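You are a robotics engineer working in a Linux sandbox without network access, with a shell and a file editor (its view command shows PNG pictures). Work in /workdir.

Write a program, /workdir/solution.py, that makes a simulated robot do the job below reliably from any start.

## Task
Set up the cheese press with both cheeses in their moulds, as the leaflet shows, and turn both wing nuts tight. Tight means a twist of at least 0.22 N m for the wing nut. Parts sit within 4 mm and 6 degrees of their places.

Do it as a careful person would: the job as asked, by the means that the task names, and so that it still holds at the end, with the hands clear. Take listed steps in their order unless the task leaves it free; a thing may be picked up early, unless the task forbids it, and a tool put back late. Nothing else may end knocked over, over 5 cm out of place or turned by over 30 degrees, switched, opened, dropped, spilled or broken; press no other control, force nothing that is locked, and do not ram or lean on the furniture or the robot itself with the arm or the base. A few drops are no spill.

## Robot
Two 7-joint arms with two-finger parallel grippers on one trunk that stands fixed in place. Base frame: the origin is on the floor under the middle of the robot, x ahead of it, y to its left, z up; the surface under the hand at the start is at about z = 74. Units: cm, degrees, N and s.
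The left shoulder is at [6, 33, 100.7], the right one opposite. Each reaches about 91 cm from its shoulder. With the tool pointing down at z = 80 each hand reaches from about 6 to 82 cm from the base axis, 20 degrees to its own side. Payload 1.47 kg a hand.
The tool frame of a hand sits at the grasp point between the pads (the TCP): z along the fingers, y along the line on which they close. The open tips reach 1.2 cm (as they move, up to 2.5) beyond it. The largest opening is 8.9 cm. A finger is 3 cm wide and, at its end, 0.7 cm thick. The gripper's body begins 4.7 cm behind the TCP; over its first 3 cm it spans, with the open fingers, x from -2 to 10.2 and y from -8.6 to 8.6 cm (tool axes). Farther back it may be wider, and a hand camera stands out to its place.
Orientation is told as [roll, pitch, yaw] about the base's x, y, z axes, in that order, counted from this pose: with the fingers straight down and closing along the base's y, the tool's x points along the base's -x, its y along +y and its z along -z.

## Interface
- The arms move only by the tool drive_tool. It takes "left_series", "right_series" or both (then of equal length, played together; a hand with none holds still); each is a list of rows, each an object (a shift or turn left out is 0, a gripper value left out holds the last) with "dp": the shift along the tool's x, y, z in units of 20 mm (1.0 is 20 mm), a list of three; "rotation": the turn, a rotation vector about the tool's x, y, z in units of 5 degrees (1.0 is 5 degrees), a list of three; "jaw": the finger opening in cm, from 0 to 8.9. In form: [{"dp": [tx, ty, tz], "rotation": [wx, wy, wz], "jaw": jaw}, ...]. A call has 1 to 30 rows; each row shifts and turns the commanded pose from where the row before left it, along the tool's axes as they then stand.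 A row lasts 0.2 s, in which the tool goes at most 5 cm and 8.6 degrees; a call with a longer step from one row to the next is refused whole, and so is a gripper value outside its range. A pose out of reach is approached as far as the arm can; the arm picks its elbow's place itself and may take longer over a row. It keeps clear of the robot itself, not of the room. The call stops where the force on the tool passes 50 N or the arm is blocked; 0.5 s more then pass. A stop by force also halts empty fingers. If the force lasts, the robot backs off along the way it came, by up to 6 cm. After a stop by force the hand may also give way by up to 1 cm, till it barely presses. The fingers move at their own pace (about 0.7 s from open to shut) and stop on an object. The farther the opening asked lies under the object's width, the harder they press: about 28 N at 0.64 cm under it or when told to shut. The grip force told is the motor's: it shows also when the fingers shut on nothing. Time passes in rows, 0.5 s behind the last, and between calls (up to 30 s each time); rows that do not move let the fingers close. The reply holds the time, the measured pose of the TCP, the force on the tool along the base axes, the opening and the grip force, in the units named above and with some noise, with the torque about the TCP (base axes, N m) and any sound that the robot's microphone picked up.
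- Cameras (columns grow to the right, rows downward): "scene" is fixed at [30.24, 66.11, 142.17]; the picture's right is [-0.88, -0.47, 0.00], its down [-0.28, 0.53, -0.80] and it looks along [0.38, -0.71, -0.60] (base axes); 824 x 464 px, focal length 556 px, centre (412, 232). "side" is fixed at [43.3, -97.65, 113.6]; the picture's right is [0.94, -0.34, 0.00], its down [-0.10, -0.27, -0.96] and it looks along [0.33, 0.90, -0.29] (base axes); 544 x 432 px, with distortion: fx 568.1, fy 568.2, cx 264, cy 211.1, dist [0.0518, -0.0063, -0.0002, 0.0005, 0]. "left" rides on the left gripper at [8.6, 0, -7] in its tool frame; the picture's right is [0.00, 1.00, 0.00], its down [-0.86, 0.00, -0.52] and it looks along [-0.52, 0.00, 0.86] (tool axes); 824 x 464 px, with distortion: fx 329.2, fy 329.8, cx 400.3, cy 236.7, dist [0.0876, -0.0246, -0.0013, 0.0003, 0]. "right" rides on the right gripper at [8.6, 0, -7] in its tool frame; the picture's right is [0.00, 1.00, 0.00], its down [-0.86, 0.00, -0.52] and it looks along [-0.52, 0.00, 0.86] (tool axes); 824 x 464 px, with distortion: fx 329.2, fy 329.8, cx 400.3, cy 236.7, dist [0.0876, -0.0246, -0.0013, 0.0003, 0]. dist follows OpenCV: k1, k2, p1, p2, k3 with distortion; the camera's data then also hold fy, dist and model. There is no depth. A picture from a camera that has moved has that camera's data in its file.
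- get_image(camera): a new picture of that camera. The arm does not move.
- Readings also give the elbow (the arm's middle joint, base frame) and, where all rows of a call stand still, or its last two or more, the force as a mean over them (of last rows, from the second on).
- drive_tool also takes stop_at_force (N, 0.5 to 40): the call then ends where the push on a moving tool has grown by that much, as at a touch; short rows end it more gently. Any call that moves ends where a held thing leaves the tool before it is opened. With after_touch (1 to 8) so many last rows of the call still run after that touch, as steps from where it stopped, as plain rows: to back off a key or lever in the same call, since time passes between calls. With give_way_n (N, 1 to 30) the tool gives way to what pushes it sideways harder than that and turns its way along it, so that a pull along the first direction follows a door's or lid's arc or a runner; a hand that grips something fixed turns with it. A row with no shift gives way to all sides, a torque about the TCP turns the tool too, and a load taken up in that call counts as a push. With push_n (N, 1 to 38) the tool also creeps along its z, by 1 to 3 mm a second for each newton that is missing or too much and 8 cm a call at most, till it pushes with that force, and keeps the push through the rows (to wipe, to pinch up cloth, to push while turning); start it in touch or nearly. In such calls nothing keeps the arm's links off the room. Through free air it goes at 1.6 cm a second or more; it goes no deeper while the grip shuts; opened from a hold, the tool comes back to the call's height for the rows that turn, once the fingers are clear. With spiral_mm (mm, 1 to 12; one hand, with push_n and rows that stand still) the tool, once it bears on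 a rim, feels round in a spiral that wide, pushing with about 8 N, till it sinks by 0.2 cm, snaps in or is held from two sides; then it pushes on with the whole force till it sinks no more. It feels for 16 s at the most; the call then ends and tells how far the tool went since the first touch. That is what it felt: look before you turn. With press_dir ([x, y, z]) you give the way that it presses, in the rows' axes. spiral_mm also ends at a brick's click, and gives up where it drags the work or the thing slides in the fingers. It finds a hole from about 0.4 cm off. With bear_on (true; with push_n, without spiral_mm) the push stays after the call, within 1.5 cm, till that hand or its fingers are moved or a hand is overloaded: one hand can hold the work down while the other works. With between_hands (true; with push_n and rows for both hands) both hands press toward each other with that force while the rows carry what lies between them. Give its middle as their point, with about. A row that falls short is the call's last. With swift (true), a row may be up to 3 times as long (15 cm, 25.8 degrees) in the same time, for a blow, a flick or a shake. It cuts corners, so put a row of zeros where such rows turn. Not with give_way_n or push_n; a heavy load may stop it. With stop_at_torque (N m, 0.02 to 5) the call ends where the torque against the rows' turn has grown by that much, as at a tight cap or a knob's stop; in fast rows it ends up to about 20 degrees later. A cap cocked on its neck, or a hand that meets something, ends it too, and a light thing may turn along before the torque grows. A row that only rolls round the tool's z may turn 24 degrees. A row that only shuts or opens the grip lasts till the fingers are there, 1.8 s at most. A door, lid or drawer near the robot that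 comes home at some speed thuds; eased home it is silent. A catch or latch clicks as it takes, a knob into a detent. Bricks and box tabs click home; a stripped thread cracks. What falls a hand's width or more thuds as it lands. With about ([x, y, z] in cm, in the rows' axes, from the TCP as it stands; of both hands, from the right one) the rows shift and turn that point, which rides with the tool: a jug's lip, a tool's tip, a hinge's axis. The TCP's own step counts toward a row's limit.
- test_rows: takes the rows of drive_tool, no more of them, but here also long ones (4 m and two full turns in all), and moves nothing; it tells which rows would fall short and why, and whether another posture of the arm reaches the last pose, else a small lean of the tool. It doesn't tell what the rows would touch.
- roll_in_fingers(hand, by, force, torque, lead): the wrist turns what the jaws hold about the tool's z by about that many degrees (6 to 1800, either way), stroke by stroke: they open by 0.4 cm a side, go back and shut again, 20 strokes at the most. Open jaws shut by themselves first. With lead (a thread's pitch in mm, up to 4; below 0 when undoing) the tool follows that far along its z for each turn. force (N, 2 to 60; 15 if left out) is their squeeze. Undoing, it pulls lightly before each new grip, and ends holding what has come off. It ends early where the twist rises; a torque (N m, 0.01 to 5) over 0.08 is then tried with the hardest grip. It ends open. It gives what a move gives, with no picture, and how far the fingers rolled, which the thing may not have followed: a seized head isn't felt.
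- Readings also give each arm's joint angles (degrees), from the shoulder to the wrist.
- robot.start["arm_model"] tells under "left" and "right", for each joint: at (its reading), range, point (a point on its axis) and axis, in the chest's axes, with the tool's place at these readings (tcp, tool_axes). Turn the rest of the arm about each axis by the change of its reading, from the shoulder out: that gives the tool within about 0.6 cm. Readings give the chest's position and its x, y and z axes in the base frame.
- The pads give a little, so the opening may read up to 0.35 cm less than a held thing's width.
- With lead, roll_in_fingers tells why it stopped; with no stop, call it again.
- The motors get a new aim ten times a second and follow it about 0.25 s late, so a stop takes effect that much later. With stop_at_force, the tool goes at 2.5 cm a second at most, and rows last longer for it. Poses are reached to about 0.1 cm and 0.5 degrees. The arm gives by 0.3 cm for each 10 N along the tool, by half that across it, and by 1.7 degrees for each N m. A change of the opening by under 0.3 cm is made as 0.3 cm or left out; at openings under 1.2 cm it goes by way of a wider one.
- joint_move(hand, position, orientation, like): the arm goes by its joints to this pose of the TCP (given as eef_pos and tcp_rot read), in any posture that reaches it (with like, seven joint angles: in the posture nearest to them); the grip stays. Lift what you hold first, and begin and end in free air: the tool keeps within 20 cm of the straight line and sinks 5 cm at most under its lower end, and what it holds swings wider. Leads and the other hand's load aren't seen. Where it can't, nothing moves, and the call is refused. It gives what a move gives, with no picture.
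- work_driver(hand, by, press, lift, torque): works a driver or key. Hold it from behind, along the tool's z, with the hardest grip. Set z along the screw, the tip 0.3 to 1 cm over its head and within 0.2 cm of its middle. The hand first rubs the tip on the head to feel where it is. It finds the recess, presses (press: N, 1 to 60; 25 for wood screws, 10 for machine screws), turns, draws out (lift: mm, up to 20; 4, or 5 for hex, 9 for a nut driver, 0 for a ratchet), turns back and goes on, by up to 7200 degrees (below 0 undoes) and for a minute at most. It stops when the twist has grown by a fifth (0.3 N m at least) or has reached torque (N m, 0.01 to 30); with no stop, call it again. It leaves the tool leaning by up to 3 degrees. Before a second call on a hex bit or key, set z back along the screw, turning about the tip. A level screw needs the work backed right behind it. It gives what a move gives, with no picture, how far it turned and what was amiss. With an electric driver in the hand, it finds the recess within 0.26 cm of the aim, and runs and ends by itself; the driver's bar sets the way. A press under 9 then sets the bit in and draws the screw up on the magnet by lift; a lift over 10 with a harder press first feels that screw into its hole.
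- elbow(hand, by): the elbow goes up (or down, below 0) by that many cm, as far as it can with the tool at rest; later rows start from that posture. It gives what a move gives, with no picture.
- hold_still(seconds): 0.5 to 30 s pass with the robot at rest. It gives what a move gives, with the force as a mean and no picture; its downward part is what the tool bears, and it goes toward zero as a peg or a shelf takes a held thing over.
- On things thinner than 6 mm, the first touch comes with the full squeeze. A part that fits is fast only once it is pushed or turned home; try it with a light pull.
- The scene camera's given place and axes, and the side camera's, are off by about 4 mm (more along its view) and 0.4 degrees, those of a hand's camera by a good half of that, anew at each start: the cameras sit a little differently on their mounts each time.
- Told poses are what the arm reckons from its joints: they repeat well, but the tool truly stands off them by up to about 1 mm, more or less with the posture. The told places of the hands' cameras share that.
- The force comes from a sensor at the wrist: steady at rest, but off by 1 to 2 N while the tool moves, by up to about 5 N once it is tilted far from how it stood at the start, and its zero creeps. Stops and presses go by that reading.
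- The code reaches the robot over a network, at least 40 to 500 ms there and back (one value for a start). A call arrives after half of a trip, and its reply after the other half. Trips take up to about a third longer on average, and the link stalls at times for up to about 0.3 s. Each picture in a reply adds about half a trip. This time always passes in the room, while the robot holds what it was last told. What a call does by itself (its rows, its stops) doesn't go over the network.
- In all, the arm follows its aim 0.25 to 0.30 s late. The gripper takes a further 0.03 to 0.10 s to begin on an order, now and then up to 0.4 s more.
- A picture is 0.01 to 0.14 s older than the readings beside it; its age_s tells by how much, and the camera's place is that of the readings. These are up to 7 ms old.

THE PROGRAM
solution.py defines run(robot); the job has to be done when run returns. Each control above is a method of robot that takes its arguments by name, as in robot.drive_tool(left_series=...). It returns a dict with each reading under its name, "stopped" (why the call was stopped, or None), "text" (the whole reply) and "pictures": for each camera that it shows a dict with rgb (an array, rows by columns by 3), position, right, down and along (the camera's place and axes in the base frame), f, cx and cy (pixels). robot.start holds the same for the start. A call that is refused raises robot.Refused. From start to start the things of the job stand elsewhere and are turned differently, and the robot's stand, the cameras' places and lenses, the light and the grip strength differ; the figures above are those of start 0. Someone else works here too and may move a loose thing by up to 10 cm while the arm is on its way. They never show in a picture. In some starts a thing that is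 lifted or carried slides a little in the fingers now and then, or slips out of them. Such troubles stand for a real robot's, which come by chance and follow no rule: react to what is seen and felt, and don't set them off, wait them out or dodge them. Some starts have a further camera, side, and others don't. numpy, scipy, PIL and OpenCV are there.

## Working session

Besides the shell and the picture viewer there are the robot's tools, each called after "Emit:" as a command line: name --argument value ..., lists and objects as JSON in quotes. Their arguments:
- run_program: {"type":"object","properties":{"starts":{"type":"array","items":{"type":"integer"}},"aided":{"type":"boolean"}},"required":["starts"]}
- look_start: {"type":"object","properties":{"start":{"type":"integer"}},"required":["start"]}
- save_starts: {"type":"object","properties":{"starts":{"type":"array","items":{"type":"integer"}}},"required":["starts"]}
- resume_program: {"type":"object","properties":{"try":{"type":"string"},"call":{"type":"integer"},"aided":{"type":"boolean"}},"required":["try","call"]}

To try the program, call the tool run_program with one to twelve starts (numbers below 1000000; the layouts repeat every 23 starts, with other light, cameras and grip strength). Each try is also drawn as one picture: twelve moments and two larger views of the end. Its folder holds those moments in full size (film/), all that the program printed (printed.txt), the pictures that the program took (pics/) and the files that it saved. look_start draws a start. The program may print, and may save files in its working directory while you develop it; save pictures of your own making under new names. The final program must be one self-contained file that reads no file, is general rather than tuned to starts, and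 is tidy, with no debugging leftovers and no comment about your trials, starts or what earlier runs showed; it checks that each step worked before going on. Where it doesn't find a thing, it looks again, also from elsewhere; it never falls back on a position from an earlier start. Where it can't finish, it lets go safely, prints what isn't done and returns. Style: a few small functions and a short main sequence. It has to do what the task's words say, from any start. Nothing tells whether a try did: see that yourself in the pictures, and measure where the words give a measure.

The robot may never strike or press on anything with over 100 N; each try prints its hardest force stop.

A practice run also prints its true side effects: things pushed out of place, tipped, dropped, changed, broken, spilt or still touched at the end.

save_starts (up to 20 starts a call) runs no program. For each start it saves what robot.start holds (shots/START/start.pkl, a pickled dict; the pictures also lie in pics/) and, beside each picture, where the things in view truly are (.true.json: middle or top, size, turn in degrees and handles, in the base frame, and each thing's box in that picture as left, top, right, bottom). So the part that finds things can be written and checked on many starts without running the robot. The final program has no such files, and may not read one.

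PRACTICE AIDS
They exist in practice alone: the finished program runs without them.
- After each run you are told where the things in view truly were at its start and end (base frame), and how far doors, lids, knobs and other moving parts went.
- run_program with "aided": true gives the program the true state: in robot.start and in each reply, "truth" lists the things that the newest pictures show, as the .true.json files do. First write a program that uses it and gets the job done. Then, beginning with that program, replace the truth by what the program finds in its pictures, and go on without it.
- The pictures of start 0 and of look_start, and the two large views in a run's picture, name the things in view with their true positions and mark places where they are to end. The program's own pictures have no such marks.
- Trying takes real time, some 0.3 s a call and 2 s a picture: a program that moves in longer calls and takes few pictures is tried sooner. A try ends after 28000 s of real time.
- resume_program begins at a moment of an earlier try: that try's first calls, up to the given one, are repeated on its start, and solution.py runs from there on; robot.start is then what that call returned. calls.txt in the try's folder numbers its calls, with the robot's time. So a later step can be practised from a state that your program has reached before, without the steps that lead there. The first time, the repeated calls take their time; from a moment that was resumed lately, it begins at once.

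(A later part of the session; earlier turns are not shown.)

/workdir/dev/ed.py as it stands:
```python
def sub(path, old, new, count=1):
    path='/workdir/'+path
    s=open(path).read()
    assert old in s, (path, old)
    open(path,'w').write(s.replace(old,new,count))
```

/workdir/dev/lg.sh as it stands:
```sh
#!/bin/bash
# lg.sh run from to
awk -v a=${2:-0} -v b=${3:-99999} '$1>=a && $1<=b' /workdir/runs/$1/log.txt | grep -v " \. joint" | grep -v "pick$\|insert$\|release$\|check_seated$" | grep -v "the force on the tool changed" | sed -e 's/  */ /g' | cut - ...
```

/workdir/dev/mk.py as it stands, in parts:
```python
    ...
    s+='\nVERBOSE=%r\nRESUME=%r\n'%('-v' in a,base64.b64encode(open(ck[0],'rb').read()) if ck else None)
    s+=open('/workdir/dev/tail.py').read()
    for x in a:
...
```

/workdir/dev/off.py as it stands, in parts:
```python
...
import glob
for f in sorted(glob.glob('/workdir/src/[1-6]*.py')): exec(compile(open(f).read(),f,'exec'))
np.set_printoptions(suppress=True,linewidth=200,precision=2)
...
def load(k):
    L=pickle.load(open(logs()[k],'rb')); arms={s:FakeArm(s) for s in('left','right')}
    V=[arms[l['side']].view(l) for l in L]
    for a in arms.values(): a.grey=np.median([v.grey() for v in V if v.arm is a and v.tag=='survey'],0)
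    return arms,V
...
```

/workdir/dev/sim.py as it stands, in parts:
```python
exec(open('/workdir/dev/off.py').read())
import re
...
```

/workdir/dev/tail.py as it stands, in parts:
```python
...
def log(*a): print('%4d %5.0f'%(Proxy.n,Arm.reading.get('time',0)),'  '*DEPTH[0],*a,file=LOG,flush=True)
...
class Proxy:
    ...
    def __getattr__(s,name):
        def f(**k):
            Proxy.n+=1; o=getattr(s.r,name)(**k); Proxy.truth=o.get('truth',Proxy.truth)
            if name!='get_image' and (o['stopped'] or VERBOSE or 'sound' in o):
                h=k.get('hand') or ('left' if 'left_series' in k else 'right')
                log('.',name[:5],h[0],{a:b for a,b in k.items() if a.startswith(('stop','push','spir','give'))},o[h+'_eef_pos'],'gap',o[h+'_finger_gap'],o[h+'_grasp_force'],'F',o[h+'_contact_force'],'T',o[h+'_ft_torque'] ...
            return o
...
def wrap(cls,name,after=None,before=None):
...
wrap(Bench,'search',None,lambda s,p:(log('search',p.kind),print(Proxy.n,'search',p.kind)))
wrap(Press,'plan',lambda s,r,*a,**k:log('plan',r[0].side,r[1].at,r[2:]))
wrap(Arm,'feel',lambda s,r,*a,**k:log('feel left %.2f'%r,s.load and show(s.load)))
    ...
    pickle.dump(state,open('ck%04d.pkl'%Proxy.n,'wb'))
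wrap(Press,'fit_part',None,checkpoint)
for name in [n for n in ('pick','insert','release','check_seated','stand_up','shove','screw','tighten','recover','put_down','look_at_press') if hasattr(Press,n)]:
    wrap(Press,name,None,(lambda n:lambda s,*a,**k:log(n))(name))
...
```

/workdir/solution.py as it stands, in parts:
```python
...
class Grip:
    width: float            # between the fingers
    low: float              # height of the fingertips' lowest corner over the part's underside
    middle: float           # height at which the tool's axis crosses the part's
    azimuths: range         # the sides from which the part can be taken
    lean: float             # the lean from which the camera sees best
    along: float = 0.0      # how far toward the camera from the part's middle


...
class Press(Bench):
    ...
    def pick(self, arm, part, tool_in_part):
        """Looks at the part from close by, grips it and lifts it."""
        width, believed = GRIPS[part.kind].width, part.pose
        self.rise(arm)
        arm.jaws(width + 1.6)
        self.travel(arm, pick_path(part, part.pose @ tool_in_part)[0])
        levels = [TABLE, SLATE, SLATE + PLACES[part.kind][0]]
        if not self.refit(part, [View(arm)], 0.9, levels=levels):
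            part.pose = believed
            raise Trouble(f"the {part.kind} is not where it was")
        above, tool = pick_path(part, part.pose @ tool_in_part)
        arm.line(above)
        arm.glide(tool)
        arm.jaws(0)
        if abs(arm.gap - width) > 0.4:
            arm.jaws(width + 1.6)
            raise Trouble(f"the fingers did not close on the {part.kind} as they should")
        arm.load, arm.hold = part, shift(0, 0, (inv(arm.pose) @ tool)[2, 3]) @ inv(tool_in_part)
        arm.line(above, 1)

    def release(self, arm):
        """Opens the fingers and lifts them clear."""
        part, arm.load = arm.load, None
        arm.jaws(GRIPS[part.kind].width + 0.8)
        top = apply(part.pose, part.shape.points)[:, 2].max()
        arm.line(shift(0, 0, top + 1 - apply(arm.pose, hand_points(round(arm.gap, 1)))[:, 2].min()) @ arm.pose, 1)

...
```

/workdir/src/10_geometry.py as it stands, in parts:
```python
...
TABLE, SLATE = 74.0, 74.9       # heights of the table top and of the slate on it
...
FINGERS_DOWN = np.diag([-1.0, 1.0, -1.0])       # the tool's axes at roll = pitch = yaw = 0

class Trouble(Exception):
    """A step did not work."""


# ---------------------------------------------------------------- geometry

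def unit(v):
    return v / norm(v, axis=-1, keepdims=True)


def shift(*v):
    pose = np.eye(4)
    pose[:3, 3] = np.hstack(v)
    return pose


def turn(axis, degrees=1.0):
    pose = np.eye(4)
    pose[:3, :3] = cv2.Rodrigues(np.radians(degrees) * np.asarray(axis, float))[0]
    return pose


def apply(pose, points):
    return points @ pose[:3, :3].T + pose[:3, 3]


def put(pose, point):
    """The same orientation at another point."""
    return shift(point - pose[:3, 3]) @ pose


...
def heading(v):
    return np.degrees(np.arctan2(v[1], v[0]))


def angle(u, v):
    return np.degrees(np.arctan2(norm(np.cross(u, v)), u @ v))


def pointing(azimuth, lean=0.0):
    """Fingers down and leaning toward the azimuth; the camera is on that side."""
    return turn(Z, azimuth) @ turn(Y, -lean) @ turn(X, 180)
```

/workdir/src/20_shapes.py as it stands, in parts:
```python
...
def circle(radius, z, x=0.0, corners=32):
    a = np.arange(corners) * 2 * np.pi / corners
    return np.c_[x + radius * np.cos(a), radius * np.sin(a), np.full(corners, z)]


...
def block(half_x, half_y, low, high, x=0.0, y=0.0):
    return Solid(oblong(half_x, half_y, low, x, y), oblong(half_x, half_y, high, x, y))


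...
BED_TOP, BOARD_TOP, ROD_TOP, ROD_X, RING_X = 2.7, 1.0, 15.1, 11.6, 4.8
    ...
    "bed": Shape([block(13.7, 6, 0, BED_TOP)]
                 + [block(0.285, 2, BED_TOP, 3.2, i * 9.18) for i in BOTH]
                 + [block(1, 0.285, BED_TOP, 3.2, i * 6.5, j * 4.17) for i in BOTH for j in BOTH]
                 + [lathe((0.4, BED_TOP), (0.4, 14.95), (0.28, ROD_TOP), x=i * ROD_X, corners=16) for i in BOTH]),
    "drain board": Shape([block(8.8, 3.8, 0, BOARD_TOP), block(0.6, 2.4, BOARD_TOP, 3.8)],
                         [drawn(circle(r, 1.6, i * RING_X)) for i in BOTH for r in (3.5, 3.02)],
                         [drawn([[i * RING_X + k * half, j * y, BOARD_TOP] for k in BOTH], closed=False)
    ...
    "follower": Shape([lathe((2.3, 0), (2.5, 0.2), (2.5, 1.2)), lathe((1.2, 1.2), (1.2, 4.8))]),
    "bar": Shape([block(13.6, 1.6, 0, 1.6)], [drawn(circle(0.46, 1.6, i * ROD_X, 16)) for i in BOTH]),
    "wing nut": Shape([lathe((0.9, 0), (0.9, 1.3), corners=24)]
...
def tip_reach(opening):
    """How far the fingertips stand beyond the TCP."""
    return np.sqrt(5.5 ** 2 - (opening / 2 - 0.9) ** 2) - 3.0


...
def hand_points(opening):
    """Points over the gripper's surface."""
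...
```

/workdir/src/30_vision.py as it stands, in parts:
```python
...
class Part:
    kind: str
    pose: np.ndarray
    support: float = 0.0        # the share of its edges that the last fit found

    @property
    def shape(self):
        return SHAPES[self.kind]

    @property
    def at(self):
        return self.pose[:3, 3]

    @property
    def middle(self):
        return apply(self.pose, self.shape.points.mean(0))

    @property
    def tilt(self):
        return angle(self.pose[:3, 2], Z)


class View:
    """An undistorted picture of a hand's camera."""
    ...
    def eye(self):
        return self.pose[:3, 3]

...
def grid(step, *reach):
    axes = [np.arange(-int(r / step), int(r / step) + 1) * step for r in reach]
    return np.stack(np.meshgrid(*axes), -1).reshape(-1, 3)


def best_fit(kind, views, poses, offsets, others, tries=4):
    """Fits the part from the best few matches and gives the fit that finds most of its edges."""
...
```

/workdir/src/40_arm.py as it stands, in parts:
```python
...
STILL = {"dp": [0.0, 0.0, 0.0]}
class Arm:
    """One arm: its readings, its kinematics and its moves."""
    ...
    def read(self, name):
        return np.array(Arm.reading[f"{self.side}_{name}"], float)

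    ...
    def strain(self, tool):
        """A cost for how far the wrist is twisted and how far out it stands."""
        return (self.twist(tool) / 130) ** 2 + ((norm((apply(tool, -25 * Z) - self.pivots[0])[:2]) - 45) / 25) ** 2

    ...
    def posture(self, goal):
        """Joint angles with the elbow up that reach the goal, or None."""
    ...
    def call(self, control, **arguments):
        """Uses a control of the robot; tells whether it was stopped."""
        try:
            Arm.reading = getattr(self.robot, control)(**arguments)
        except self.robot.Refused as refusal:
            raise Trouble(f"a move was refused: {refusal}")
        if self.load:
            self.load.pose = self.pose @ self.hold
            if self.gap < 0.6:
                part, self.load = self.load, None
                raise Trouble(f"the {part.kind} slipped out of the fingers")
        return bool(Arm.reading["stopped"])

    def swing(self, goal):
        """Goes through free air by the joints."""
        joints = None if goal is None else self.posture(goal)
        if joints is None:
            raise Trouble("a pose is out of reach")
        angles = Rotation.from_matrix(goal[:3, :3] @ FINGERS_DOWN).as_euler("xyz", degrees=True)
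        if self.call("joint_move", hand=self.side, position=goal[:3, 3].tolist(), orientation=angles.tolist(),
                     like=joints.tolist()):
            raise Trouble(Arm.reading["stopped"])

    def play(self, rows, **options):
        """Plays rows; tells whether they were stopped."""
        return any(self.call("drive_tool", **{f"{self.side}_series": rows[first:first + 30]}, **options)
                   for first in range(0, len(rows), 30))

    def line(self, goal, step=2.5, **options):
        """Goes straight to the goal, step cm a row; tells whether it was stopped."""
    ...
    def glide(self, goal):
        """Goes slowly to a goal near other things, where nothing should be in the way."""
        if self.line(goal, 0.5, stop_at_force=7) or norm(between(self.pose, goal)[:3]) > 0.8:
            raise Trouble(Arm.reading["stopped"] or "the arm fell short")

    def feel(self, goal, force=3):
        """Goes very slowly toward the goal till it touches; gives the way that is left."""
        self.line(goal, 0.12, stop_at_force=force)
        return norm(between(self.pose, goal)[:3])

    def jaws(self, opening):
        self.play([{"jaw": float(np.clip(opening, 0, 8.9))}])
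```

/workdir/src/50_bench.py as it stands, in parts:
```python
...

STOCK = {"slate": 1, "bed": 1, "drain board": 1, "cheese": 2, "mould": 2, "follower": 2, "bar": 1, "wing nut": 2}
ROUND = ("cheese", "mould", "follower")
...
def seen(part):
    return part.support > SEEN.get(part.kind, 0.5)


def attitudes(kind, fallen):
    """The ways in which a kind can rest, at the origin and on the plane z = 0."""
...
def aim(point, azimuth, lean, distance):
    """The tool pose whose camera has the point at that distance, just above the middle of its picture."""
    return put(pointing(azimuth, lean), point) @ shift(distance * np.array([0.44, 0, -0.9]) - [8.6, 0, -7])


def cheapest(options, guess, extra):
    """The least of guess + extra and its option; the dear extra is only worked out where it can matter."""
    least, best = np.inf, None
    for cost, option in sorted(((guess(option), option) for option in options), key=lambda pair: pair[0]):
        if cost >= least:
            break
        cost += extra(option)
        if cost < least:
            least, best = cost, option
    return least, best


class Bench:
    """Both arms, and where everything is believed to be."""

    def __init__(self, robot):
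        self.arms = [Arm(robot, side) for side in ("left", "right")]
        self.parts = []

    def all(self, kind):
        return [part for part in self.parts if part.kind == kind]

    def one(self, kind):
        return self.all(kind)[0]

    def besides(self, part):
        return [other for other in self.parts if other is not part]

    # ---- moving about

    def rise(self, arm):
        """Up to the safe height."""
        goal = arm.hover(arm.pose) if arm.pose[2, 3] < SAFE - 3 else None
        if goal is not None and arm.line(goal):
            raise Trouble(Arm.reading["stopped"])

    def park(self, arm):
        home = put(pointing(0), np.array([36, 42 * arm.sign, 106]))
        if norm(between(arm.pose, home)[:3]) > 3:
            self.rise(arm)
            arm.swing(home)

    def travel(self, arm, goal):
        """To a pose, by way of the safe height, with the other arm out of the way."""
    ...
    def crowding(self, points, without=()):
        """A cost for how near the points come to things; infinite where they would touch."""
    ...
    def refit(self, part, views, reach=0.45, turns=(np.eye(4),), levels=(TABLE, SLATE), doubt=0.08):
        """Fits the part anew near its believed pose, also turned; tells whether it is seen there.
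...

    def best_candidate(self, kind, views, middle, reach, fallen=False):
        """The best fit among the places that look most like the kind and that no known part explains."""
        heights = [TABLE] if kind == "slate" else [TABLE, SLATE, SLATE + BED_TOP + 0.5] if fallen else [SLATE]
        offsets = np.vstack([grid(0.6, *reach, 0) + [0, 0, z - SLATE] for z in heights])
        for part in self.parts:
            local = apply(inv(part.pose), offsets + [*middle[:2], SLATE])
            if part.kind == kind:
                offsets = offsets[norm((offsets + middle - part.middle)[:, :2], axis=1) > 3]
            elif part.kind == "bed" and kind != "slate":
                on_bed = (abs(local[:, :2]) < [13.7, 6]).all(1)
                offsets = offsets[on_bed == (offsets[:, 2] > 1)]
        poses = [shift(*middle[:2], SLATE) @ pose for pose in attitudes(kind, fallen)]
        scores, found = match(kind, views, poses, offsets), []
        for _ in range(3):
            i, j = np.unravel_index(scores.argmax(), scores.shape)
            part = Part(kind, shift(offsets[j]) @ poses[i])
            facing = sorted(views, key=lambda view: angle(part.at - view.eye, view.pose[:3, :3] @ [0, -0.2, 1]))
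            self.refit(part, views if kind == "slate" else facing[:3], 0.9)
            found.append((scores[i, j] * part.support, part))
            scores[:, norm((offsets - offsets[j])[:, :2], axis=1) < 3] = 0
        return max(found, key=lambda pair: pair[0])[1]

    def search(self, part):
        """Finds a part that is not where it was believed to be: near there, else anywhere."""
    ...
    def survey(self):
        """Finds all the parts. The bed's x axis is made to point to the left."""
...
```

```bash
cd /workdir && python3 - <<'E'
exec(open('/workdir/dev/ed.py').read())
sub('src/20_shapes.py','block(0.285, 2, BED_TOP, 3.2, i * 9.18)','block(0.3, 2, BED_TOP, 3.2, i * 9.19)')
sub('src/20_shapes.py','block(1, 0.285, BED_TOP, 3.2, i * 6.5, j * 4.17)','block(1, 0.3, BED_TOP, 3.2, i * 6.5, j * 4.19)')
sub('src/20_shapes.py','(3.5, 3.02)','(3.52, 3.0)')
sub('src/20_shapes.py','circle(0.46, 1.6','circle(0.48, 1.6')
sub('src/10_geometry.py','''class Trouble(Exception):
    """A step did not work."""
''','''class Trouble(Exception):
    """A step did not work; a part may have been lost from sight by it."""

    def __init__(self, what, lost=None):
        super().__init__(what)
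        self.lost = lost
''')
sub('src/30_vision.py','''    @property
    def middle(self):''','''    @property
    def points(self):
        return apply(self.pose, self.shape.points)

    @property
    def middle(self):''')
sub('src/30_vision.py','''        return apply(self.pose, self.shape.points.mean(0))''','''        return self.points.mean(0)''')
# arm
sub('src/40_arm.py','''slipped out of the fingers")''','''slipped out of the fingers", part)''')
s=open('src/40_arm.py').read()
a=s.index('    def swing('); b=s.index('    def play(')
s=s[:a]+'''    def swing(self, goal, detours=2):
        """Goes through free air by the joints; where the robot finds no way, by one nearer to the shoulder."""
        joints = None if goal is None else self.posture(goal)
        if joints is None:
            raise Trouble("a pose is out of reach")
        angles = Rotation.from_matrix(goal[:3, :3] @ FINGERS_DOWN).as_euler("xyz", degrees=True)
        try:
            stopped = self.call("joint_move", hand=self.side, position=goal[:3, 3].tolist(),
                                orientation=angles.tolist(), like=joints.tolist())
        except self.robot.Refused as refusal:
            if not detours:
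                raise Trouble(f"a move was refused: {refusal}")
            self.swing(shift(4 * unit((self.pivots[0] - goal[:3, 3]) * [1, 1, 0]) + 2 * Z) @ goal, detours - 1)
            stopped = self.line(goal)
        if stopped:
            raise Trouble(Arm.reading["stopped"])

'''+s[b:]
s=s.replace('''        try:
            Arm.reading = getattr(self.robot, control)(**arguments)
        except self.robot.Refused as refusal:
            raise Trouble(f"a move was refused: {refusal}")
''','''        Arm.reading = getattr(self.robot, control)(**arguments)
''')
s=s.replace('''    def jaws(self, opening):''','''    def roll(self, degrees, step, **options):
        """Turns the hand clockwise about its own axis, step degrees a row; tells whether it was stopped."""
        count = int(abs(degrees) / step) + 1
        return self.play([{"rotation": [0.0, 0.0, float(degrees / count / 5)]}] * count, **options)

    def jaws(self, opening):''')
open('src/40_arm.py','w').write(s)
# bench
s=open('src/50_bench.py').read()
a=s.index('def cheapest('); b=s.index('class Bench')
s=s[:a]+'''def cheapest(options, guess, extra, enough=12):
    """The least of guess + extra and its option. The dear extra is worked out in the order of the guesses,
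    and only till enough options have proved possible."""
    least, best = np.inf, None
    for cost, option in sorted(((guess(option), option) for option in options), key=lambda pair: pair[0]):
        if cost >= least or not enough:
            break
        cost += extra(option)
        enough -= bool(cost < np.inf)
        if cost < least:
            least, best = cost, option
    return least, best


'''+s[b:]
s=s.replace('''    # ---- moving about
''','''    def on_slate(self, point, margin=0.0):
        return (abs(apply(inv(self.one("slate").pose), point)[:2]) < np.array([42, 17]) - margin).all()

    def ground(self, part):
        """The height of what the part rests on."""
        lowest = part.points[:, 2].min()
        return lowest if lowest > SLATE + 1.2 else SLATE if self.on_slate(part.middle) else TABLE

    # ---- moving about
''')
s=s.replace('''    def best_candidate(''','''    def examine(self, part, views):
        """Fits a small part anew in whatever way it may be lying; tells whether it is seen."""
        height = max(self.ground(part), TABLE + 0.45)
        poses = [shift(*part.middle[:2], height) @ pose for pose in attitudes(part.kind, True)]
        found = best_fit(part.kind, views, poses, grid(0.3, 1.6, 1.6, 0.65), self.besides(part), 8)
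        if not seen(found):
            return False
        ray = found.middle - views[-1].eye
        sinking = self.ground(found) - found.points[:, 2].min()
        flip = turn(Z, 180 * (found.pose[:3, 0] @ part.pose[:3, 0] < 0))
        part.pose = shift(ray / ray[2] * sinking) @ found.pose @ flip
        return self.refit(part, views)

    def best_candidate(''')
open('src/50_bench.py','w').write(s)
E
cat > src/60_handling.py <<'E'
# ---------------------------------------------------------------- handling

@dataclass
class Grip:
    width: float            # between the fingers
    low: float              # height of the fingertips' lowest corner over the part's underside
    middle: float           # height at which the tool's axis crosses the part's
    azimuths: range         # the sides from which the part can be taken
    lean: float             # the lean that suits it best
    along: float = 0.0      # how far toward the camera from the part's middle


ANY_SIDE, ENDS, FLANKS = range(0, 360, 15), range(0, 360, 180), range(90, 360, 180)
GRIPS = {"drain board": Grip(1.2, 1.85, 2.9, FLANKS, 25), "cheese": Grip(4.9, 1.1, 2.3, ANY_SIDE, 25),
         "mould": Grip(5.8, 2.0, 3.8, ANY_SIDE, 25), "follower": Grip(2.4, 2.35, 3.7, ANY_SIDE, 20),
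         "bar": Grip(3.2, 0.35, 0.9, ENDS, 30, 2), "wing nut": Grip(1.8, 0.35, 0.9, ENDS, 0)}
LEANS = (0, 5, 12, 20, 25, 30, 38)
# For a part that lies on its side: its width, and how far from its underside it is pinched
PINCHES = {"wing nut": (4.6, 2.3), "cheese": (4.9, 2.3), "mould": (5.8, 3.3), "follower": (5.0, 1.8)}


def lying(part):
    return part.kind in PINCHES and part.tilt > 40


def grasp(kind, azimuth, lean):
    """The tool's pose in the frame of an upright part that it holds."""
    grip, radians = GRIPS[kind], np.radians(lean)
    beyond = (grip.middle - grip.low - 1.5 * np.sin(radians)) / np.cos(radians)
    return (turn(Z, azimuth) @ shift(grip.along, 0, grip.middle) @ pointing(0, lean)
            @ shift(0, 0, beyond - tip_reach(grip.width)))


def approach(part, tool):
    """The pose from which a part is looked at, and the one in which it is gripped."""
    if lying(part):
        return [shift(0, 0, np.ptp(part.points[:, 2]) + 2) @ tool, tool]
    return [shift(part.pose[:3, 2] * (part.shape.height - GRIPS[part.kind].low + 1.5)) @ tool, tool]


class Hands(Bench):
    """Taking parts up and setting them down."""

    def pinch(self, part):
        """The tool's pose just above the ground across a lying part, the camera toward the part's top."""
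        width, along = PINCHES[part.kind]
        top = unit(part.pose[:3, 2] * [1, 1, 0])
        return shift(*(part.at + along * top)[:2], self.ground(part) + tip_reach(width) + 0.2) @ pointing(heading(top))

    def taking_cost(self, arm, part, tool):
        width = PINCHES[part.kind][0] if lying(part) else GRIPS[part.kind].width
        return self.awkwardness(arm, approach(part, tool), width + 1.6, part)

    def best_grasp(self, arm, part, lean):
        """The cost of taking an upright part with that lean, and the best azimuth."""
        def tool(azimuth):
            return part.pose @ grasp(part.kind, azimuth, lean)

        return cheapest(GRIPS[part.kind].azimuths, lambda azimuth: arm.strain(tool(azimuth)),
                        lambda azimuth: self.taking_cost(arm, part, tool(azimuth)))

    def look_closely(self, arm, part):
        """Checks from where the hand is that the part is as believed, and refines its pose."""
        believed, views = part.pose, [View(arm)]
        levels = [TABLE, SLATE, SLATE + PLACES[part.kind][0]]
        if not (self.examine(part, views) if part.kind == "wing nut" or lying(part) else
                self.refit(part, views, 0.9, levels=levels)):
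            part.pose = believed
            raise Trouble(f"the {part.kind} is not where it was", part)
        return angle(believed[:3, 2], part.pose[:3, 2]) < 25 and angle(believed[:3, 0], part.pose[:3, 0]) < 25

    def take(self, arm, part, tool_for):
        """Looks at the part from close by, grips it in the pose that tool_for gives, and lifts it."""
        width = PINCHES[part.kind][0] if lying(part) else GRIPS[part.kind].width
        self.rise(arm)
        arm.jaws(width + 1.6)
        self.travel(arm, approach(part, tool_for(part))[0])
        if not self.look_closely(arm, part) or self.taking_cost(arm, part, tool_for(part)) == np.inf:
            raise Trouble(f"the {part.kind} lies otherwise than it seemed")
        above, tool = approach(part, tool_for(part))
        arm.line(above)
        arm.glide(tool)
        if lying(part):         # the tips come forward as they shut, and should then all but graze the ground
            arm.feel(shift(0, 0, -0.9) @ tool, 2.5)
            arm.line(shift(0, 0, tip_reach(width) - tip_reach(width + 1.6) + 0.08) @ arm.pose)
        arm.jaws(0)
        if abs(arm.gap - width) > 0.4:
            arm.jaws(width + 1.6)
            arm.line(above, 1)
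            raise Trouble(f"the fingers did not close on the {part.kind} as they should")
        arm.load, arm.hold = part, inv(shift(0, 0, arm.pose[2, 3] - tool[2, 3]) @ tool) @ part.pose
        arm.line(above, 1)

    def release(self, arm):
        """Opens the fingers and lifts them clear."""
        part, arm.load = arm.load, None
        arm.jaws(arm.gap + 0.9)
        lowest = apply(arm.pose, hand_points(round(arm.gap, 1)))[:, 2].min()
        arm.line(shift(0, 0, part.points[:, 2].max() + 1 - lowest) @ arm.pose, 1)

    def set_down(self, arm, taker):
        """Sets the held part on a free place of the slate that the taker reaches well. It is brought as near to
        upright as the hand can lean; it tips the rest of the way by itself."""
        part, slate = arm.load, self.one("slate")
        lean = np.clip(heading([-arm.hold[2, 2], arm.hold[0, 2]]) % 360 - 360 * (arm.hold[0, 2] < 0 > arm.hold[2, 2]), -30, 68)
        room = np.vstack([circle(radius, 1.7) for radius in (2, 4, 6)])

        def tool(option):
            spot, twist = option
            attitude = pointing(arm.bearing(spot) + twist, lean)
            held = apply(attitude @ arm.hold, part.shape.points)
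            return put(attitude, spot - [*held[:, :2].mean(0), held[:, 2].min()])

        def guess(option):
            spot = option[0]
            return arm.strain(tool(option)) + ((norm((spot - taker.pivots[0])[:2]) - 55) / 12) ** 2 + norm(spot - part.at) / 30

        def extra(option):
            tools = [shift(0, 0, height) @ tool(option) for height in (1, 0)]
            return self.crowding(room + option[0], [part]) + self.awkwardness(arm, tools, round(arm.gap) + 1, part, arm.hold)

        spots = apply(slate.pose, grid(4, 36, 12, 0)) * [1, 1, 0] + SLATE * Z
        _, best = cheapest([(spot, twist) for spot in spots for twist in (-90, -30, 0, 30, 90)], guess, extra, 25)
        if best is None:
            raise Trouble(f"there is no room to set the {part.kind} down")
        self.travel(arm, shift(0, 0, 1.5) @ tool(best))
        arm.feel(shift(0, 0, -1.5) @ tool(best), 2.5)
        self.release(arm)
        if part.tilt < 45:
            axis = np.cross(part.pose[:3, 2], Z)
            part.pose = put(turn(unit(axis + 1e-9), part.tilt) @ part.pose, np.r_[part.at[:2], SLATE])

    def inspect(self, part):
        """Takes a close look at a part."""
        def tool(option):
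            return aim(part.middle, option[0].bearing(part.at) + option[1], 26, 21)

        _, best = cheapest([(arm, twist) for arm in self.arms for twist in range(-120, 121, 30)],
                           lambda option: option[0].strain(tool(option)),
                           lambda option: self.awkwardness(option[0], [tool(option)], 7, part), 3)
        if best is not None:
            self.rise(best[0])
            best[0].jaws(7)
            self.travel(best[0], tool(best))
            self.look_closely(best[0], part)

    def shove(self, part):
        """Pushes a part that the fingers can't get round into the open, with the shut fingers."""
        def stroke(option):
            arm, azimuth, side = option
            way = turn(Z, azimuth)[:3, 0]
            behind = part.middle + way * (((part.points - part.middle) @ way).min() - 1.3)
            near_slate = self.on_slate(behind, -2.5)
            start = shift(*behind[:2], max(self.ground(part), SLATE * near_slate) + 0.25 + tip_reach(0))
            start = start @ pointing(azimuth + side)
            return [shift(0, 0, part.shape.height + 2) @ start, start, shift(6 * way) @ start], 4 * way

        def extra(option):
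            tools, way = stroke(option)
            moved = Part(part.kind, shift(way) @ part.pose)
            if self.on_slate(part.middle) != self.on_slate(moved.middle, 3 if self.on_slate(part.middle) else -3):
                return np.inf
            hand = apply(self.pinch(moved), hand_points(6.2)) if lying(part) else moved.middle + circle(part.shape.radius + 2, 0)
            return (self.crowding(hand, [part]) + self.crowding(moved.points + 0.4 * Z, [part])
                    + self.awkwardness(option[0], tools, 0, part))

        _, best = cheapest([(arm, azimuth, side) for arm in self.arms for azimuth in range(0, 360, 20) for side in (-90, 90)],
                           lambda option: option[0].strain(stroke(option)[0][1]), extra, 30)
        if best is None:
            raise Trouble(f"the {part.kind} can't be got at")
        arm, ((above, start, end), way) = best[0], stroke(best)
        self.rise(arm)
        arm.jaws(0)
        self.travel(arm, above)
        for pose in (start, end):
            arm.glide(pose)
        arm.line(shift(-0.2 * way + 5 * Z) @ end, 1)
        part.pose = shift(way) @ part.pose

    def bring_to_hand(self, part, taker):
        """One step toward having the part stand upright where the taker can grip it."""
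        self.inspect(part)
        if lying(part):
            tool = self.pinch(part)
            cost, arm = cheapest(self.arms, lambda arm: arm.strain(tool), lambda arm: self.taking_cost(arm, part, tool))
            tool_for = self.pinch
        else:
            cost, azimuth, arm, lean = min(((*self.best_grasp(arm, part, lean), arm, lean) for arm in self.arms for lean in LEANS),
                                           key=lambda option: option[0])

            def tool_for(found):
                return found.pose @ grasp(part.kind, azimuth, lean)
        if cost == np.inf:
            self.shove(part)
        else:
            self.take(arm, part, tool_for)
            self.set_down(arm, taker)


E
cat > src/70_press.py <<'E'
# ---------------------------------------------------------------- the press

RING = BED_TOP + BOARD_TOP
# For each kind's place: its height over the slate, how deep the part goes into it, and how far it is from the middle
PLACES = {"drain board": (BED_TOP, 0.5, 0), "cheese": (RING, 0.6, RING_X), "mould": (RING, 3.6, RING_X),
          "follower": (RING + 3.6, 2.0, RING_X), "bar": (RING + 8.4, ROD_TOP - RING - 8.4, 0),
          "wing nut": (ROD_TOP - 0.6, 0.6, ROD_X)}
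GUIDES = {"drain board": ["bed"], "cheese": ["drain board"], "mould": ["drain board", "cheese"], "follower": ["mould"],
          "bar": ["bed"], "wing nut": ["bar", "bed"]}        # the parts that show where a place is
BAR_TOP = SLATE + PLACES["bar"][0] + 1.6
TIGHT = 0.34            # the twist given to a nut, well over the 0.22 N m asked for
FORK, PLAY = 2.2, 28    # the opening that takes a nut loosely, and the angle that its wings then have either way


def place_path(kind, tool):
    """The poses in which a held part is compared with its place, is about to enter it and is in it."""
    depth, aside = PLACES[kind][1], tool[:3, 1] * np.sign(-tool[0, 1]) if kind == "bar" else np.cross(tool[:3, 1], Z)
    return [shift(3.7 * unit(aside) + (depth + 2) * Z) @ tool, shift(0, 0, depth + 0.6) @ tool, tool]


class Press(Hands):
    """The press as it is put together. A place is a kind and an end: 1 left, -1 right, 0 the middle."""

    def __init__(self, robot):
        super().__init__(robot)
        self.seated = {}

    def loose(self, kind):
        return [part for part in self.all(kind) if part not in self.seated.values()]

    def guides(self, kind, end):
        return [self.seated[name, end] if name in ROUND else self.one(name) for name in GUIDES[kind]]

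    def seat(self, kind, end):
        """Where a part is to go."""
        height, _, out = PLACES[kind]
        middles = [guide.at + guide.pose[:3, 0] * np.sign(guide.pose[1, 0]) * end * out * (guide.kind not in ROUND)
                   for guide in self.guides(kind, end)]
        return shift(*np.mean(middles, 0)[:2], SLATE + height) @ turn(Z, heading(self.one("bed").pose[:3, 0]))

    def refit_built_in(self, part, views):
        """Refits a part of the press, which hardly ever tilts; tells whether it is seen."""
        believed = part.pose
        if not self.refit(part, views, levels=[SLATE + PLACES.get(part.kind, [0])[0]], doubt=0.3):
            part.pose = believed
        return seen(part)

    def best_entry(self, arm, part, goal, lean):
        """The cost of putting the part at the goal with that lean, and the best azimuth."""
        kind = part.kind
        azimuths = ANY_SIDE if kind == "wing nut" else GRIPS[kind].azimuths
        start = turn(Z, -30) if kind == "wing nut" else np.eye(4)      # a nut is turned on from there

        def awkwardness(azimuth):
            hold = inv(grasp(kind, azimuth, lean))
            return self.awkwardness(arm, place_path(kind, goal @ inv(hold)), GRIPS[kind].width + 0.8, part, hold)

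        return cheapest(azimuths, lambda azimuth: arm.strain(goal @ start @ grasp(kind, azimuth, lean)), awkwardness)

    def plan(self, parts, goal, arms):
        """Which arm takes which of the parts to the goal, with what lean and from which azimuths; or None."""
        def guess(option):
            arm, part, lean = option
            return ((lean - GRIPS[part.kind].lean) / 12) ** 2 + norm(part.at - arm.pivots[0]) / 10

        def ends(option):
            arm, part, lean = option
            taking, azimuths[option, 0] = self.best_grasp(arm, part, lean)
            putting, azimuths[option, 1] = self.best_entry(arm, part, goal, lean) if taking < np.inf else (0, None)
            return taking + putting

        azimuths = {}
        _, best = cheapest([(arm, part, lean) for arm in arms for part in parts if not lying(part) for lean in LEANS],
                           guess, ends)
        return best and (*best, azimuths[best, 0], azimuths[best, 1])

    def insert(self, arm, end, azimuth):
        """Compares the held part with its place in one picture, and lowers it in till it bears."""
        part, kind = arm.load, arm.load.kind

        def path():
            turned = turn(Z, azimuth - heading(np.cross(Z, inv(arm.hold)[:3, 1])))
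            goal = self.seat(kind, end) @ (turned if end else turn(Z, 180 * (turned[0, 0] < 0)))
            return place_path(kind, goal @ inv(arm.hold))

        self.travel(arm, path()[0])
        for _ in range(3):
            views = [View(arm)]
            slides = [turn(arm.pose[:3, 1], degrees) for degrees in range(-20, 21, 4)]
            if not self.refit(part, views, 0.9, slides, [part.at[2]]):
                raise Trouble(f"the {kind} is not seen in the fingers")
            arm.hold = inv(arm.pose) @ part.pose
            if not [self.refit_built_in(guide, views) for guide in self.guides(kind, end)][0]:
                raise Trouble("the press is not seen where it was")
            look, entry, home = path()
            arm.line(shift(0, 0, look[2, 3] - entry[2, 3]) @ entry, 1)
            arm.glide(entry)
            if arm.feel(shift(0, 0, -0.5) @ home) < 0.5 + min(0.5, PLACES[kind][1] * 0.6):
                return
            arm.line(shift(0, 0, look[2, 3] - arm.pose[2, 3]) @ arm.pose, 1)
            arm.line(look, 1)
        raise Trouble(f"the {kind} does not go into its place")

    def check_seated(self, arm, part, end):
        """Looks whether a part that was let go sits in its place."""
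        views, height = [View(arm)], self.seat(part.kind, end)[2, 3]
        part.pose = shift(*part.at[:2], height) @ turn(Z, heading(part.pose[:3, 0]))
        self.refit(part, views, levels=[height], doubt=0.15)
        self.refit_built_in(self.guides(part.kind, end)[0], views)
        off = part.at - self.seat(part.kind, end)[:3, 3]
        if not seen(part) or norm(off[:2]) > 0.3 or abs(off[2]) > 0.35 or part.tilt > 3:
            raise Trouble(f"the {part.kind} does not sit in its place", None if seen(part) else part)

    def start_thread(self, arm):
        """Presses the held nut on its rod and gives it the first part of a turn."""
        nut = arm.load
        arm.play([STILL] * 4, push_n=5)
        if arm.line(shift(nut.at) @ turn(Z, -60) @ shift(-nut.at) @ arm.pose, stop_at_torque=0.15):
            raise Trouble("the wing nut binds on its rod")

    def fit_part(self, kind, end):
        """Takes a part of the kind and puts it in its place at that end."""
        goal = self.seat(kind, end)
        own = self.arms[goal[1, 3] < self.one("bed").at[1]]
        arms, parts = self.arms, self.loose(kind)
        if kind == "wing nut":
            arms, parts = [own], [max(parts, key=lambda nut: nut.at[1] * end)]
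        for _ in range(6):
            plan = self.plan(parts, goal, arms)
            if plan:
                break
            self.bring_to_hand(parts[0], own)
        else:
            raise Trouble(f"there is no way to take the {kind} to its place")
        arm, part, lean, taking, putting = plan
        self.take(arm, part, lambda found: found.pose @ grasp(kind, taking, lean))
        self.insert(arm, end, putting)
        if kind == "wing nut":
            self.start_thread(arm)
        self.release(arm)
        self.check_seated(arm, part, end)
        self.seated[kind, end] = part

    def tighten(self, end):
        """Runs a nut down its rod half a turn at a time, with the fingers as a loose fork, and turns it tight."""
        arm, nut = self.arms[end < 0], self.seated["wing nut", end]
        bearing, wings = arm.bearing(nut.at), np.r_[nut.at[:2], BAR_TOP + 1.7]
        twist = (heading(nut.pose[:3, 0]) - bearing + 60) % 180 - 60
        tools = (put(pointing(bearing, lean), wings) @ turn(Z, -twist) @ shift(0, 0, -1.5) for lean in (0, 3, 6, 9, 12))
        tool = next(tool for tool in tools if arm.posture(shift(0, 0, 3) @ tool) is not None)
        arm.jaws(5.8)
        self.travel(arm, shift(0, 0, 3) @ tool)
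        arm.glide(tool)
        for stroke in range(22):
            zero = arm.read("ft_torque")[2]
            arm.jaws(FORK)
            if arm.roll(arm.twist(arm.pose) + 115, 22 if stroke < 9 else 4.5, stop_at_torque=0.12):
                while arm.read("ft_torque")[2] - zero < TIGHT and arm.twist(arm.pose) > -150:
                    arm.roll(1.5, 2)
            felt = arm.read("ft_torque")[2] - zero
            nut.pose = put(turn(Z, heading(arm.pose[:3, 0]) + PLAY), nut.at)
            arm.jaws(5.8)
            if felt >= TIGHT:
                break
            arm.roll(-180 - PLAY, 23)
        arm.line(shift(0, 0, 3) @ arm.pose, 1)
        nut.pose = put(nut.pose, np.r_[nut.at[:2], BAR_TOP])
        self.refit(nut, [View(arm)], turns=[turn(Z, degrees) for degrees in range(-20, 21, 5)], levels=[BAR_TOP])
        if felt < TIGHT or not seen(nut):
            raise Trouble("the wing nut is not tight on the bar")

    def recover(self, trouble):
        """Gets back to empty hands and known places after a step has failed."""
        for arm in self.arms:
            if arm.load:
                self.set_down(arm, arm)
        if trouble.lost:
            self.search(trouble.lost)


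E
cat > src/90_run.py <<'E'
STEPS = [("drain board", 0), ("cheese", -1), ("cheese", 1), ("mould", -1), ("mould", 1), ("follower", 1),
         ("follower", -1), ("bar", 0), ("wing nut", -1), ("wing nut", 1)]


def run(robot):
    press = Press(robot)
    press.survey()
    for kind, end in STEPS:
        for attempt in range(4):
            try:
                if (kind, end) not in press.seated:
                    press.fit_part(kind, end)
                    if kind == "wing nut":
                        press.tighten(end)
                break
            except Trouble as trouble:
                if attempt == 3:
                    raise
                press.recover(trouble)
    for arm in press.arms:
        press.park(arm)
E
python3 - <<'E'
exec(open('/workdir/dev/ed.py').read())
sub('dev/tail.py',"log('plan',r[0].side,r[1].at,r[2:])","log('plan',r and (r[0].side,r[1].at,r[2:]))")
sub('dev/tail.py',"('pick','insert','release','check_seated','stand_up','shove','screw','tighten','recover','put_down','look_at_press')","('take','insert','release','check_seated','inspect','shove','set_down','start_thread','recover','look_again')")
sub('dev/tail.py',"wrap(Press,'fit_part',None,checkpoint)","wrap(Press,'fit_part',None,checkpoint); wrap(Press,'tighten',None,checkpoint)\nwrap(Arm,'roll',lambda s,r,d,*a,**k:d>0 and log('roll %.0f'%d,'tw %.0f'%s.twist(s.pose),'T',s.read('ft_torque'),'F',s.read('contact_force'),s.gap,r,[(t['centre'],t['yaw']) for t in Proxy.truth if t['name']=='wing nut' and t['centre'][2]>85]))")
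sub('dev/tail.py',"Proxy.n+=1; o=getattr(s.r,name)(**k);","Proxy.n+=1\n            try: o=getattr(s.r,name)(**k)\n            except s.r.Refused as e: log('REFUSED',name,k if name=='joint_move' else '',e); print(Proxy.n,'refused'); raise\n           ")
sub('dev/tail.py',"Proxy.truth=o.get('truth',Proxy.truth)","Proxy.truth=o.get('truth',Proxy.truth)\n            for l in o.get('text','').split('\\n'):\n                if 'heard' in l: log(l); print(Proxy.n,l)")
sub('dev/lg.sh','pick$','take$')
sub('dev/off.py','[1-6]*.py','[1-8]*.py')
E
ls runs/014_start5/ck* runs/014_start12/ck*; grep -c . runs/014_start5/calls.txt; tail -3 runs/014_start5/calls.txt; python3 dev/mk.py
```

```text
runs/014_start12/ck0031.pkl
runs/014_start12/ck0057.pkl
runs/014_start12/ck0078.pkl
runs/014_start12/ck0099.pkl
runs/014_start12/ck0121.pkl
runs/014_start12/ck0143.pkl
runs/014_start12/ck0165.pkl
runs/014_start12/ck0186.pkl
runs/014_start5/ck0031.pkl
runs/014_start5/ck0051.pkl
runs/014_start5/ck0072.pkl
runs/014_start5/ck0093.pkl
runs/014_start5/ck0115.pkl
runs/014_start5/ck0137.pkl
runs/014_start5/ck0159.pkl
runs/014_start5/ck0180.pkl
203
201 516.0 s get_image
202 518.5 s drive_tool
203 521.2 s joint_move
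```

Emit:
run_program --starts '[0,1,5,12]' --aided true

```text
start 0: the program ran to its end; ended at 58 s after 31 calls; force stops 0; side effects: none; picture: runs/015_start0/film.png
truly, at the start (base frame, cm): press bed middle [67.9, -11.1, 82.4], turned 87.0 degrees; drain board middle [50.1, -3.7, 76.8], turned -9.0 degrees; cheese mould middle [73.0, 11.3, 77.7], turned 93.0 degrees; small round cheese middle [64.0, 11.5, 76.7], turned -90.0 degrees; follower middle [74.5, -29.5, 77.3], turned -90.0 degrees; cheese mould middle [81.7, 26.1, 77.7], turned -3.0 degrees; small round cheese middle [63.1, 28.0, 76.7], turned -120.0 degrees; follower middle [63.8, -30.8, 77.3], turned -68.0 degrees; press bar middle [77.5, -41.0, 75.7], turned -17.0 degrees; wing nut middle [46.5, 6.9, 74.9], turned -31.0 degrees; wing nut middle [53.2, -24.6, 75.8], turned 83.0 degrees; cheese press parts board middle [65.5, -9.5, 74.4], turned -90.0 degrees
truly, at the end (base frame, cm): press bed middle [67.9, -11.1, 82.4], turned 87.0 degrees; drain board middle [50.1, -3.7, 76.8], turned -9.0 degrees; cheese mould middle [73.0, 11.3, 77.7], turned 93.0 degrees; small round cheese middle [64.0, 11.5, 76.7], turned -90.0 degrees; follower middle [74.5, -29.5, 77.3], turned -90.0 degrees; cheese mould middle [81.7, 26.1, 77.7], turned -3.0 degrees; small round cheese middle [63.1, 28.0, 76.7], turned -120.0 degrees; follower middle [63.8, -30.8, 77.3], turned -68.0 degrees; press bar middle [77.5, -41.0, 75.7], turned -17.0 degrees; wing nut middle [46.5, 6.9, 74.9], turned -31.0 degrees; wing nut middle [53.2, -24.6, 75.8], turned 83.0 degrees; cheese press parts board middle [65.5, -9.5, 74.4], turned -90.0 degrees; cheese press leaflet middle [93.0,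 -9.8, 87.3], turned -89.0 degrees; sponge middle [58.5, -75.5, 89.6]
Traceback (most recent call last):
  File "solution.py", line 1292, in run
    try: (EXPERIMENT if 'EXPERIMENT' in globals() else final_run)(robot)
         ~~~~~~~~~~~~~~~~~~~~~~~~~~~~~~~~~~~~~~~~~~~~~~~~~~~~~~~~^^^^^^^
  File "solution.py", line 1195, in run
    press.fit_part(kind, end)
    ~~~~~~~~~~~~~~^^^^^^^^^^^
  File "solution.py", line 1244, in f
    try: r=inner(s,*a,**k)
           ~~~~~^^^^^^^^^^
  File "solution.py", line 1127, in fit_part
    own = self.arms[goal[1, 3] < self.one("bed").at[1]]
          ~~~~~~~~~^^^^^^^^^^^^^^^^^^^^^^^^^^^^^^^^^^^^
TypeError: list indices must be integers or slices, not numpy.bool

calls 31 sim 57.7 real 110

start 1: the program ran to its end; ended at 60 s after 31 calls; force stops 0; side effects: none; picture: runs/015_start1/film.png
truly, at the start (base frame, cm): press bed middle [64.0, 0.5, 82.4], turned -90.0 degrees; drain board middle [44.7, -0.9, 76.8], turned 111.0 degrees; cheese mould middle [67.7, 22.2, 77.7], turned 50.0 degrees; small round cheese middle [59.0, 21.5, 76.7], turned -90.0 degrees; follower middle [72.5, -18.5, 77.3], turned 73.0 degrees; cheese mould middle [71.6, 36.5, 77.7], turned 169.0 degrees; small round cheese middle [59.0, 38.2, 76.7], turned -76.0 degrees; follower middle [60.0, -19.5, 77.3], turned -90.0 degrees; press bar middle [66.0, -34.9, 75.7], turned 154.0 degrees; wing nut middle [51.0, 33.5, 75.8], turned -142.0 degrees; wing nut middle [42.3, -16.1, 75.0], turned -72.0 degrees; cheese press parts board middle [60.5, 0.5, 74.4], turned -90.0 degrees
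truly, at the end (base frame, cm): press bed middle [64.0, 0.5, 82.4], turned -90.0 degrees; drain board middle [44.7, -0.9, 76.8], turned 111.0 degrees; cheese mould middle [67.7, 22.2, 77.7], turned 50.0 degrees; small round cheese middle [59.0, 21.5, 76.7], turned -90.0 degrees; follower middle [72.5, -18.5, 77.3], turned 73.0 degrees; cheese mould middle [71.6, 36.5, 77.7], turned 169.0 degrees; small round cheese middle [59.0, 38.2, 76.7], turned -76.0 degrees; follower middle [60.0, -19.5, 77.3], turned -90.0 degrees; press bar middle [66.0, -34.9, 75.7], turned 154.0 degrees; wing nut middle [51.0, 33.5, 75.8], turned -142.0 degrees; wing nut middle [42.3, -16.1, 75.0], turned -72.0 degrees; cheese press parts board middle [60.5, 0.5, 74.4], turned -90.0 degrees; cheese press leaflet middle [88.3, -2.4, 87.3], turned -90.0 degrees; sponge middle [53.5, -65.5, 89.6]; coffee bean beaker middle [39.0, -75.0, 92.0], turned 90.0 degrees
Traceback (most recent call last):
  File "solution.py", line 1292, in run
    try: (EXPERIMENT if 'EXPERIMENT' in globals() else final_run)(robot)
         ~~~~~~~~~~~~~~~~~~~~~~~~~~~~~~~~~~~~~~~~~~~~~~~~~~~~~~~~^^^^^^^
  File "solution.py", line 1195, in run
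    press.fit_part(kind, end)
    ~~~~~~~~~~~~~~^^^^^^^^^^^
  File "solution.py", line 1244, in f
    try: r=inner(s,*a,**k)
           ~~~~~^^^^^^^^^^
  File "solution.py", line 1127, in fit_part
    own = self.arms[goal[1, 3] < self.one("bed").at[1]]
          ~~~~~~~~~^^^^^^^^^^^^^^^^^^^^^^^^^^^^^^^^^^^^
TypeError: list indices must be integers or slices, not numpy.bool

calls 31 sim 59.1 real 108

start 5: the program ran to its end; ended at 71 s after 31 calls; force stops 0; side effects: none; picture: runs/015_start5/film.png
truly, at the start (base frame, cm): press bed middle [69.0, 0.5, 82.4], turned -90.0 degrees; drain board middle [48.1, 19.3, 76.8], turned 9.0 degrees; cheese mould middle [72.9, 20.5, 77.7], turned 52.0 degrees; small round cheese middle [63.6, 19.8, 76.7], turned -19.0 degrees; follower middle [75.1, -18.1, 77.3], turned 46.0 degrees; cheese mould middle [80.8, 29.6, 77.7], turned -19.0 degrees; small round cheese middle [64.0, 31.0, 76.7], turned -90.0 degrees; follower middle [65.0, -19.5, 77.3], turned -90.0 degrees; press bar middle [69.9, -38.2, 75.7], turned -81.0 degrees; wing nut middle [58.6, 38.3, 75.8], turned 18.0 degrees; wing nut middle [55.3, -23.1, 75.8], turned -45.0 degrees; cheese press parts board middle [65.5, 0.5, 74.4], turned -90.0 degrees
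truly, at the end (base frame, cm): press bed middle [69.0, 0.5, 82.4], turned -90.0 degrees; drain board middle [48.1, 19.3, 76.8], turned 9.0 degrees; cheese mould middle [72.9, 20.5, 77.7], turned 52.0 degrees; small round cheese middle [63.6, 19.8, 76.7], turned -19.0 degrees; follower middle [75.1, -18.1, 77.3], turned 46.0 degrees; cheese mould middle [80.8, 29.6, 77.7], turned -19.0 degrees; small round cheese middle [64.0, 31.0, 76.7], turned -90.0 degrees; follower middle [65.0, -19.5, 77.3], turned -90.0 degrees; press bar middle [69.9, -38.2, 75.7], turned -81.0 degrees; wing nut middle [58.6, 38.3, 75.8], turned 18.0 degrees; wing nut middle [55.3, -23.1, 75.8], turned -45.0 degrees; cheese press parts board middle [65.5, 0.5, 74.4], turned -90.0 degrees; cheese press leaflet middle [92.7, 0.5, 87.3], turned -90.0 degrees; sponge middle [58.5, -65.5, 89.6]; coffee bean beaker middle [44.0, -75.0, 92.0], turned 90.0 degrees
Traceback (most recent call last):
  File "solution.py", line 1292, in run
    try: (EXPERIMENT if 'EXPERIMENT' in globals() else final_run)(robot)
         ~~~~~~~~~~~~~~~~~~~~~~~~~~~~~~~~~~~~~~~~~~~~~~~~~~~~~~~~^^^^^^^
  File "solution.py", line 1195, in run
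    press.fit_part(kind, end)
    ~~~~~~~~~~~~~~^^^^^^^^^^^
  File "solution.py", line 1244, in f
    try: r=inner(s,*a,**k)
           ~~~~~^^^^^^^^^^
  File "solution.py", line 1127, in fit_part
    own = self.arms[goal[1, 3] < self.one("bed").at[1]]
          ~~~~~~~~~^^^^^^^^^^^^^^^^^^^^^^^^^^^^^^^^^^^^
TypeError: list indices must be integers or slices, not numpy.bool

calls 31 sim 70.2 real 108

start 12: the program ran to its end; ended at 58 s after 31 calls; force stops 0; side effects: none; picture: runs/015_start12/film.png
truly, at the start (base frame, cm): press bed middle [64.0, -4.5, 82.4], turned -90.0 degrees; drain board middle [47.1, 5.7, 76.8], turned -174.0 degrees; cheese mould middle [68.4, 14.1, 77.7], turned 1.0 degrees; small round cheese middle [59.0, 16.5, 76.7], turned -90.0 degrees; follower middle [71.3, -25.5, 77.3], turned -70.0 degrees; cheese mould middle [67.5, 34.0, 77.7], turned 137.0 degrees; small round cheese middle [78.3, 26.6, 76.5], turned 168.0 degrees; follower middle [57.6, -22.8, 77.3], turned 71.0 degrees; press bar middle [60.5, -34.5, 75.7], turned 0.0 degrees; wing nut middle [42.5, 19.8, 74.9], turned 12.0 degrees; wing nut middle [40.7, -21.7, 74.9], turned -14.0 degrees; cheese press parts board middle [60.5, -4.5, 74.4], turned -90.0 degrees
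truly, at the end (base frame, cm): press bed middle [64.0, -4.5, 82.4], turned -90.0 degrees; drain board middle [47.1, 5.7, 76.8], turned -174.0 degrees; cheese mould middle [68.4, 14.1, 77.7], turned 1.0 degrees; small round cheese middle [59.0, 16.5, 76.7], turned -90.0 degrees; follower middle [71.3, -25.5, 77.3], turned -70.0 degrees; cheese mould middle [67.5, 34.0, 77.7], turned 137.0 degrees; small round cheese middle [78.3, 26.6, 76.5], turned 168.0 degrees; follower middle [57.6, -22.8, 77.3], turned 71.0 degrees; press bar middle [60.5, -34.5, 75.7], turned 0.0 degrees; wing nut middle [42.5, 19.8, 74.9], turned 12.0 degrees; wing nut middle [40.7, -21.7, 74.9], turned -14.0 degrees; cheese press parts board middle [60.5, -4.5, 74.4], turned -90.0 degrees; cheese press leaflet middle [88.0, -2.0, 87.3], turned -89.0 degrees; coffee bean beaker middle [39.0, -80.0, 92.0], turned 90.0 degrees
Traceback (most recent call last):
  File "solution.py", line 1292, in run
    try: (EXPERIMENT if 'EXPERIMENT' in globals() else final_run)(robot)
         ~~~~~~~~~~~~~~~~~~~~~~~~~~~~~~~~~~~~~~~~~~~~~~~~~~~~~~~~^^^^^^^
  File "solution.py", line 1195, in run
    press.fit_part(kind, end)
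    ~~~~~~~~~~~~~~^^^^^^^^^^^
  File "solution.py", line 1244, in f
    try: r=inner(s,*a,**k)
           ~~~~~^^^^^^^^^^
  File "solution.py", line 1127, in fit_part
    own = self.arms[goal[1, 3] < self.one("bed").at[1]]
          ~~~~~~~~~^^^^^^^^^^^^^^^^^^^^^^^^^^^^^^^^^^^^
TypeError: list indices must be integers or slices, not numpy.bool

calls 31 sim 58.2 real 108
```

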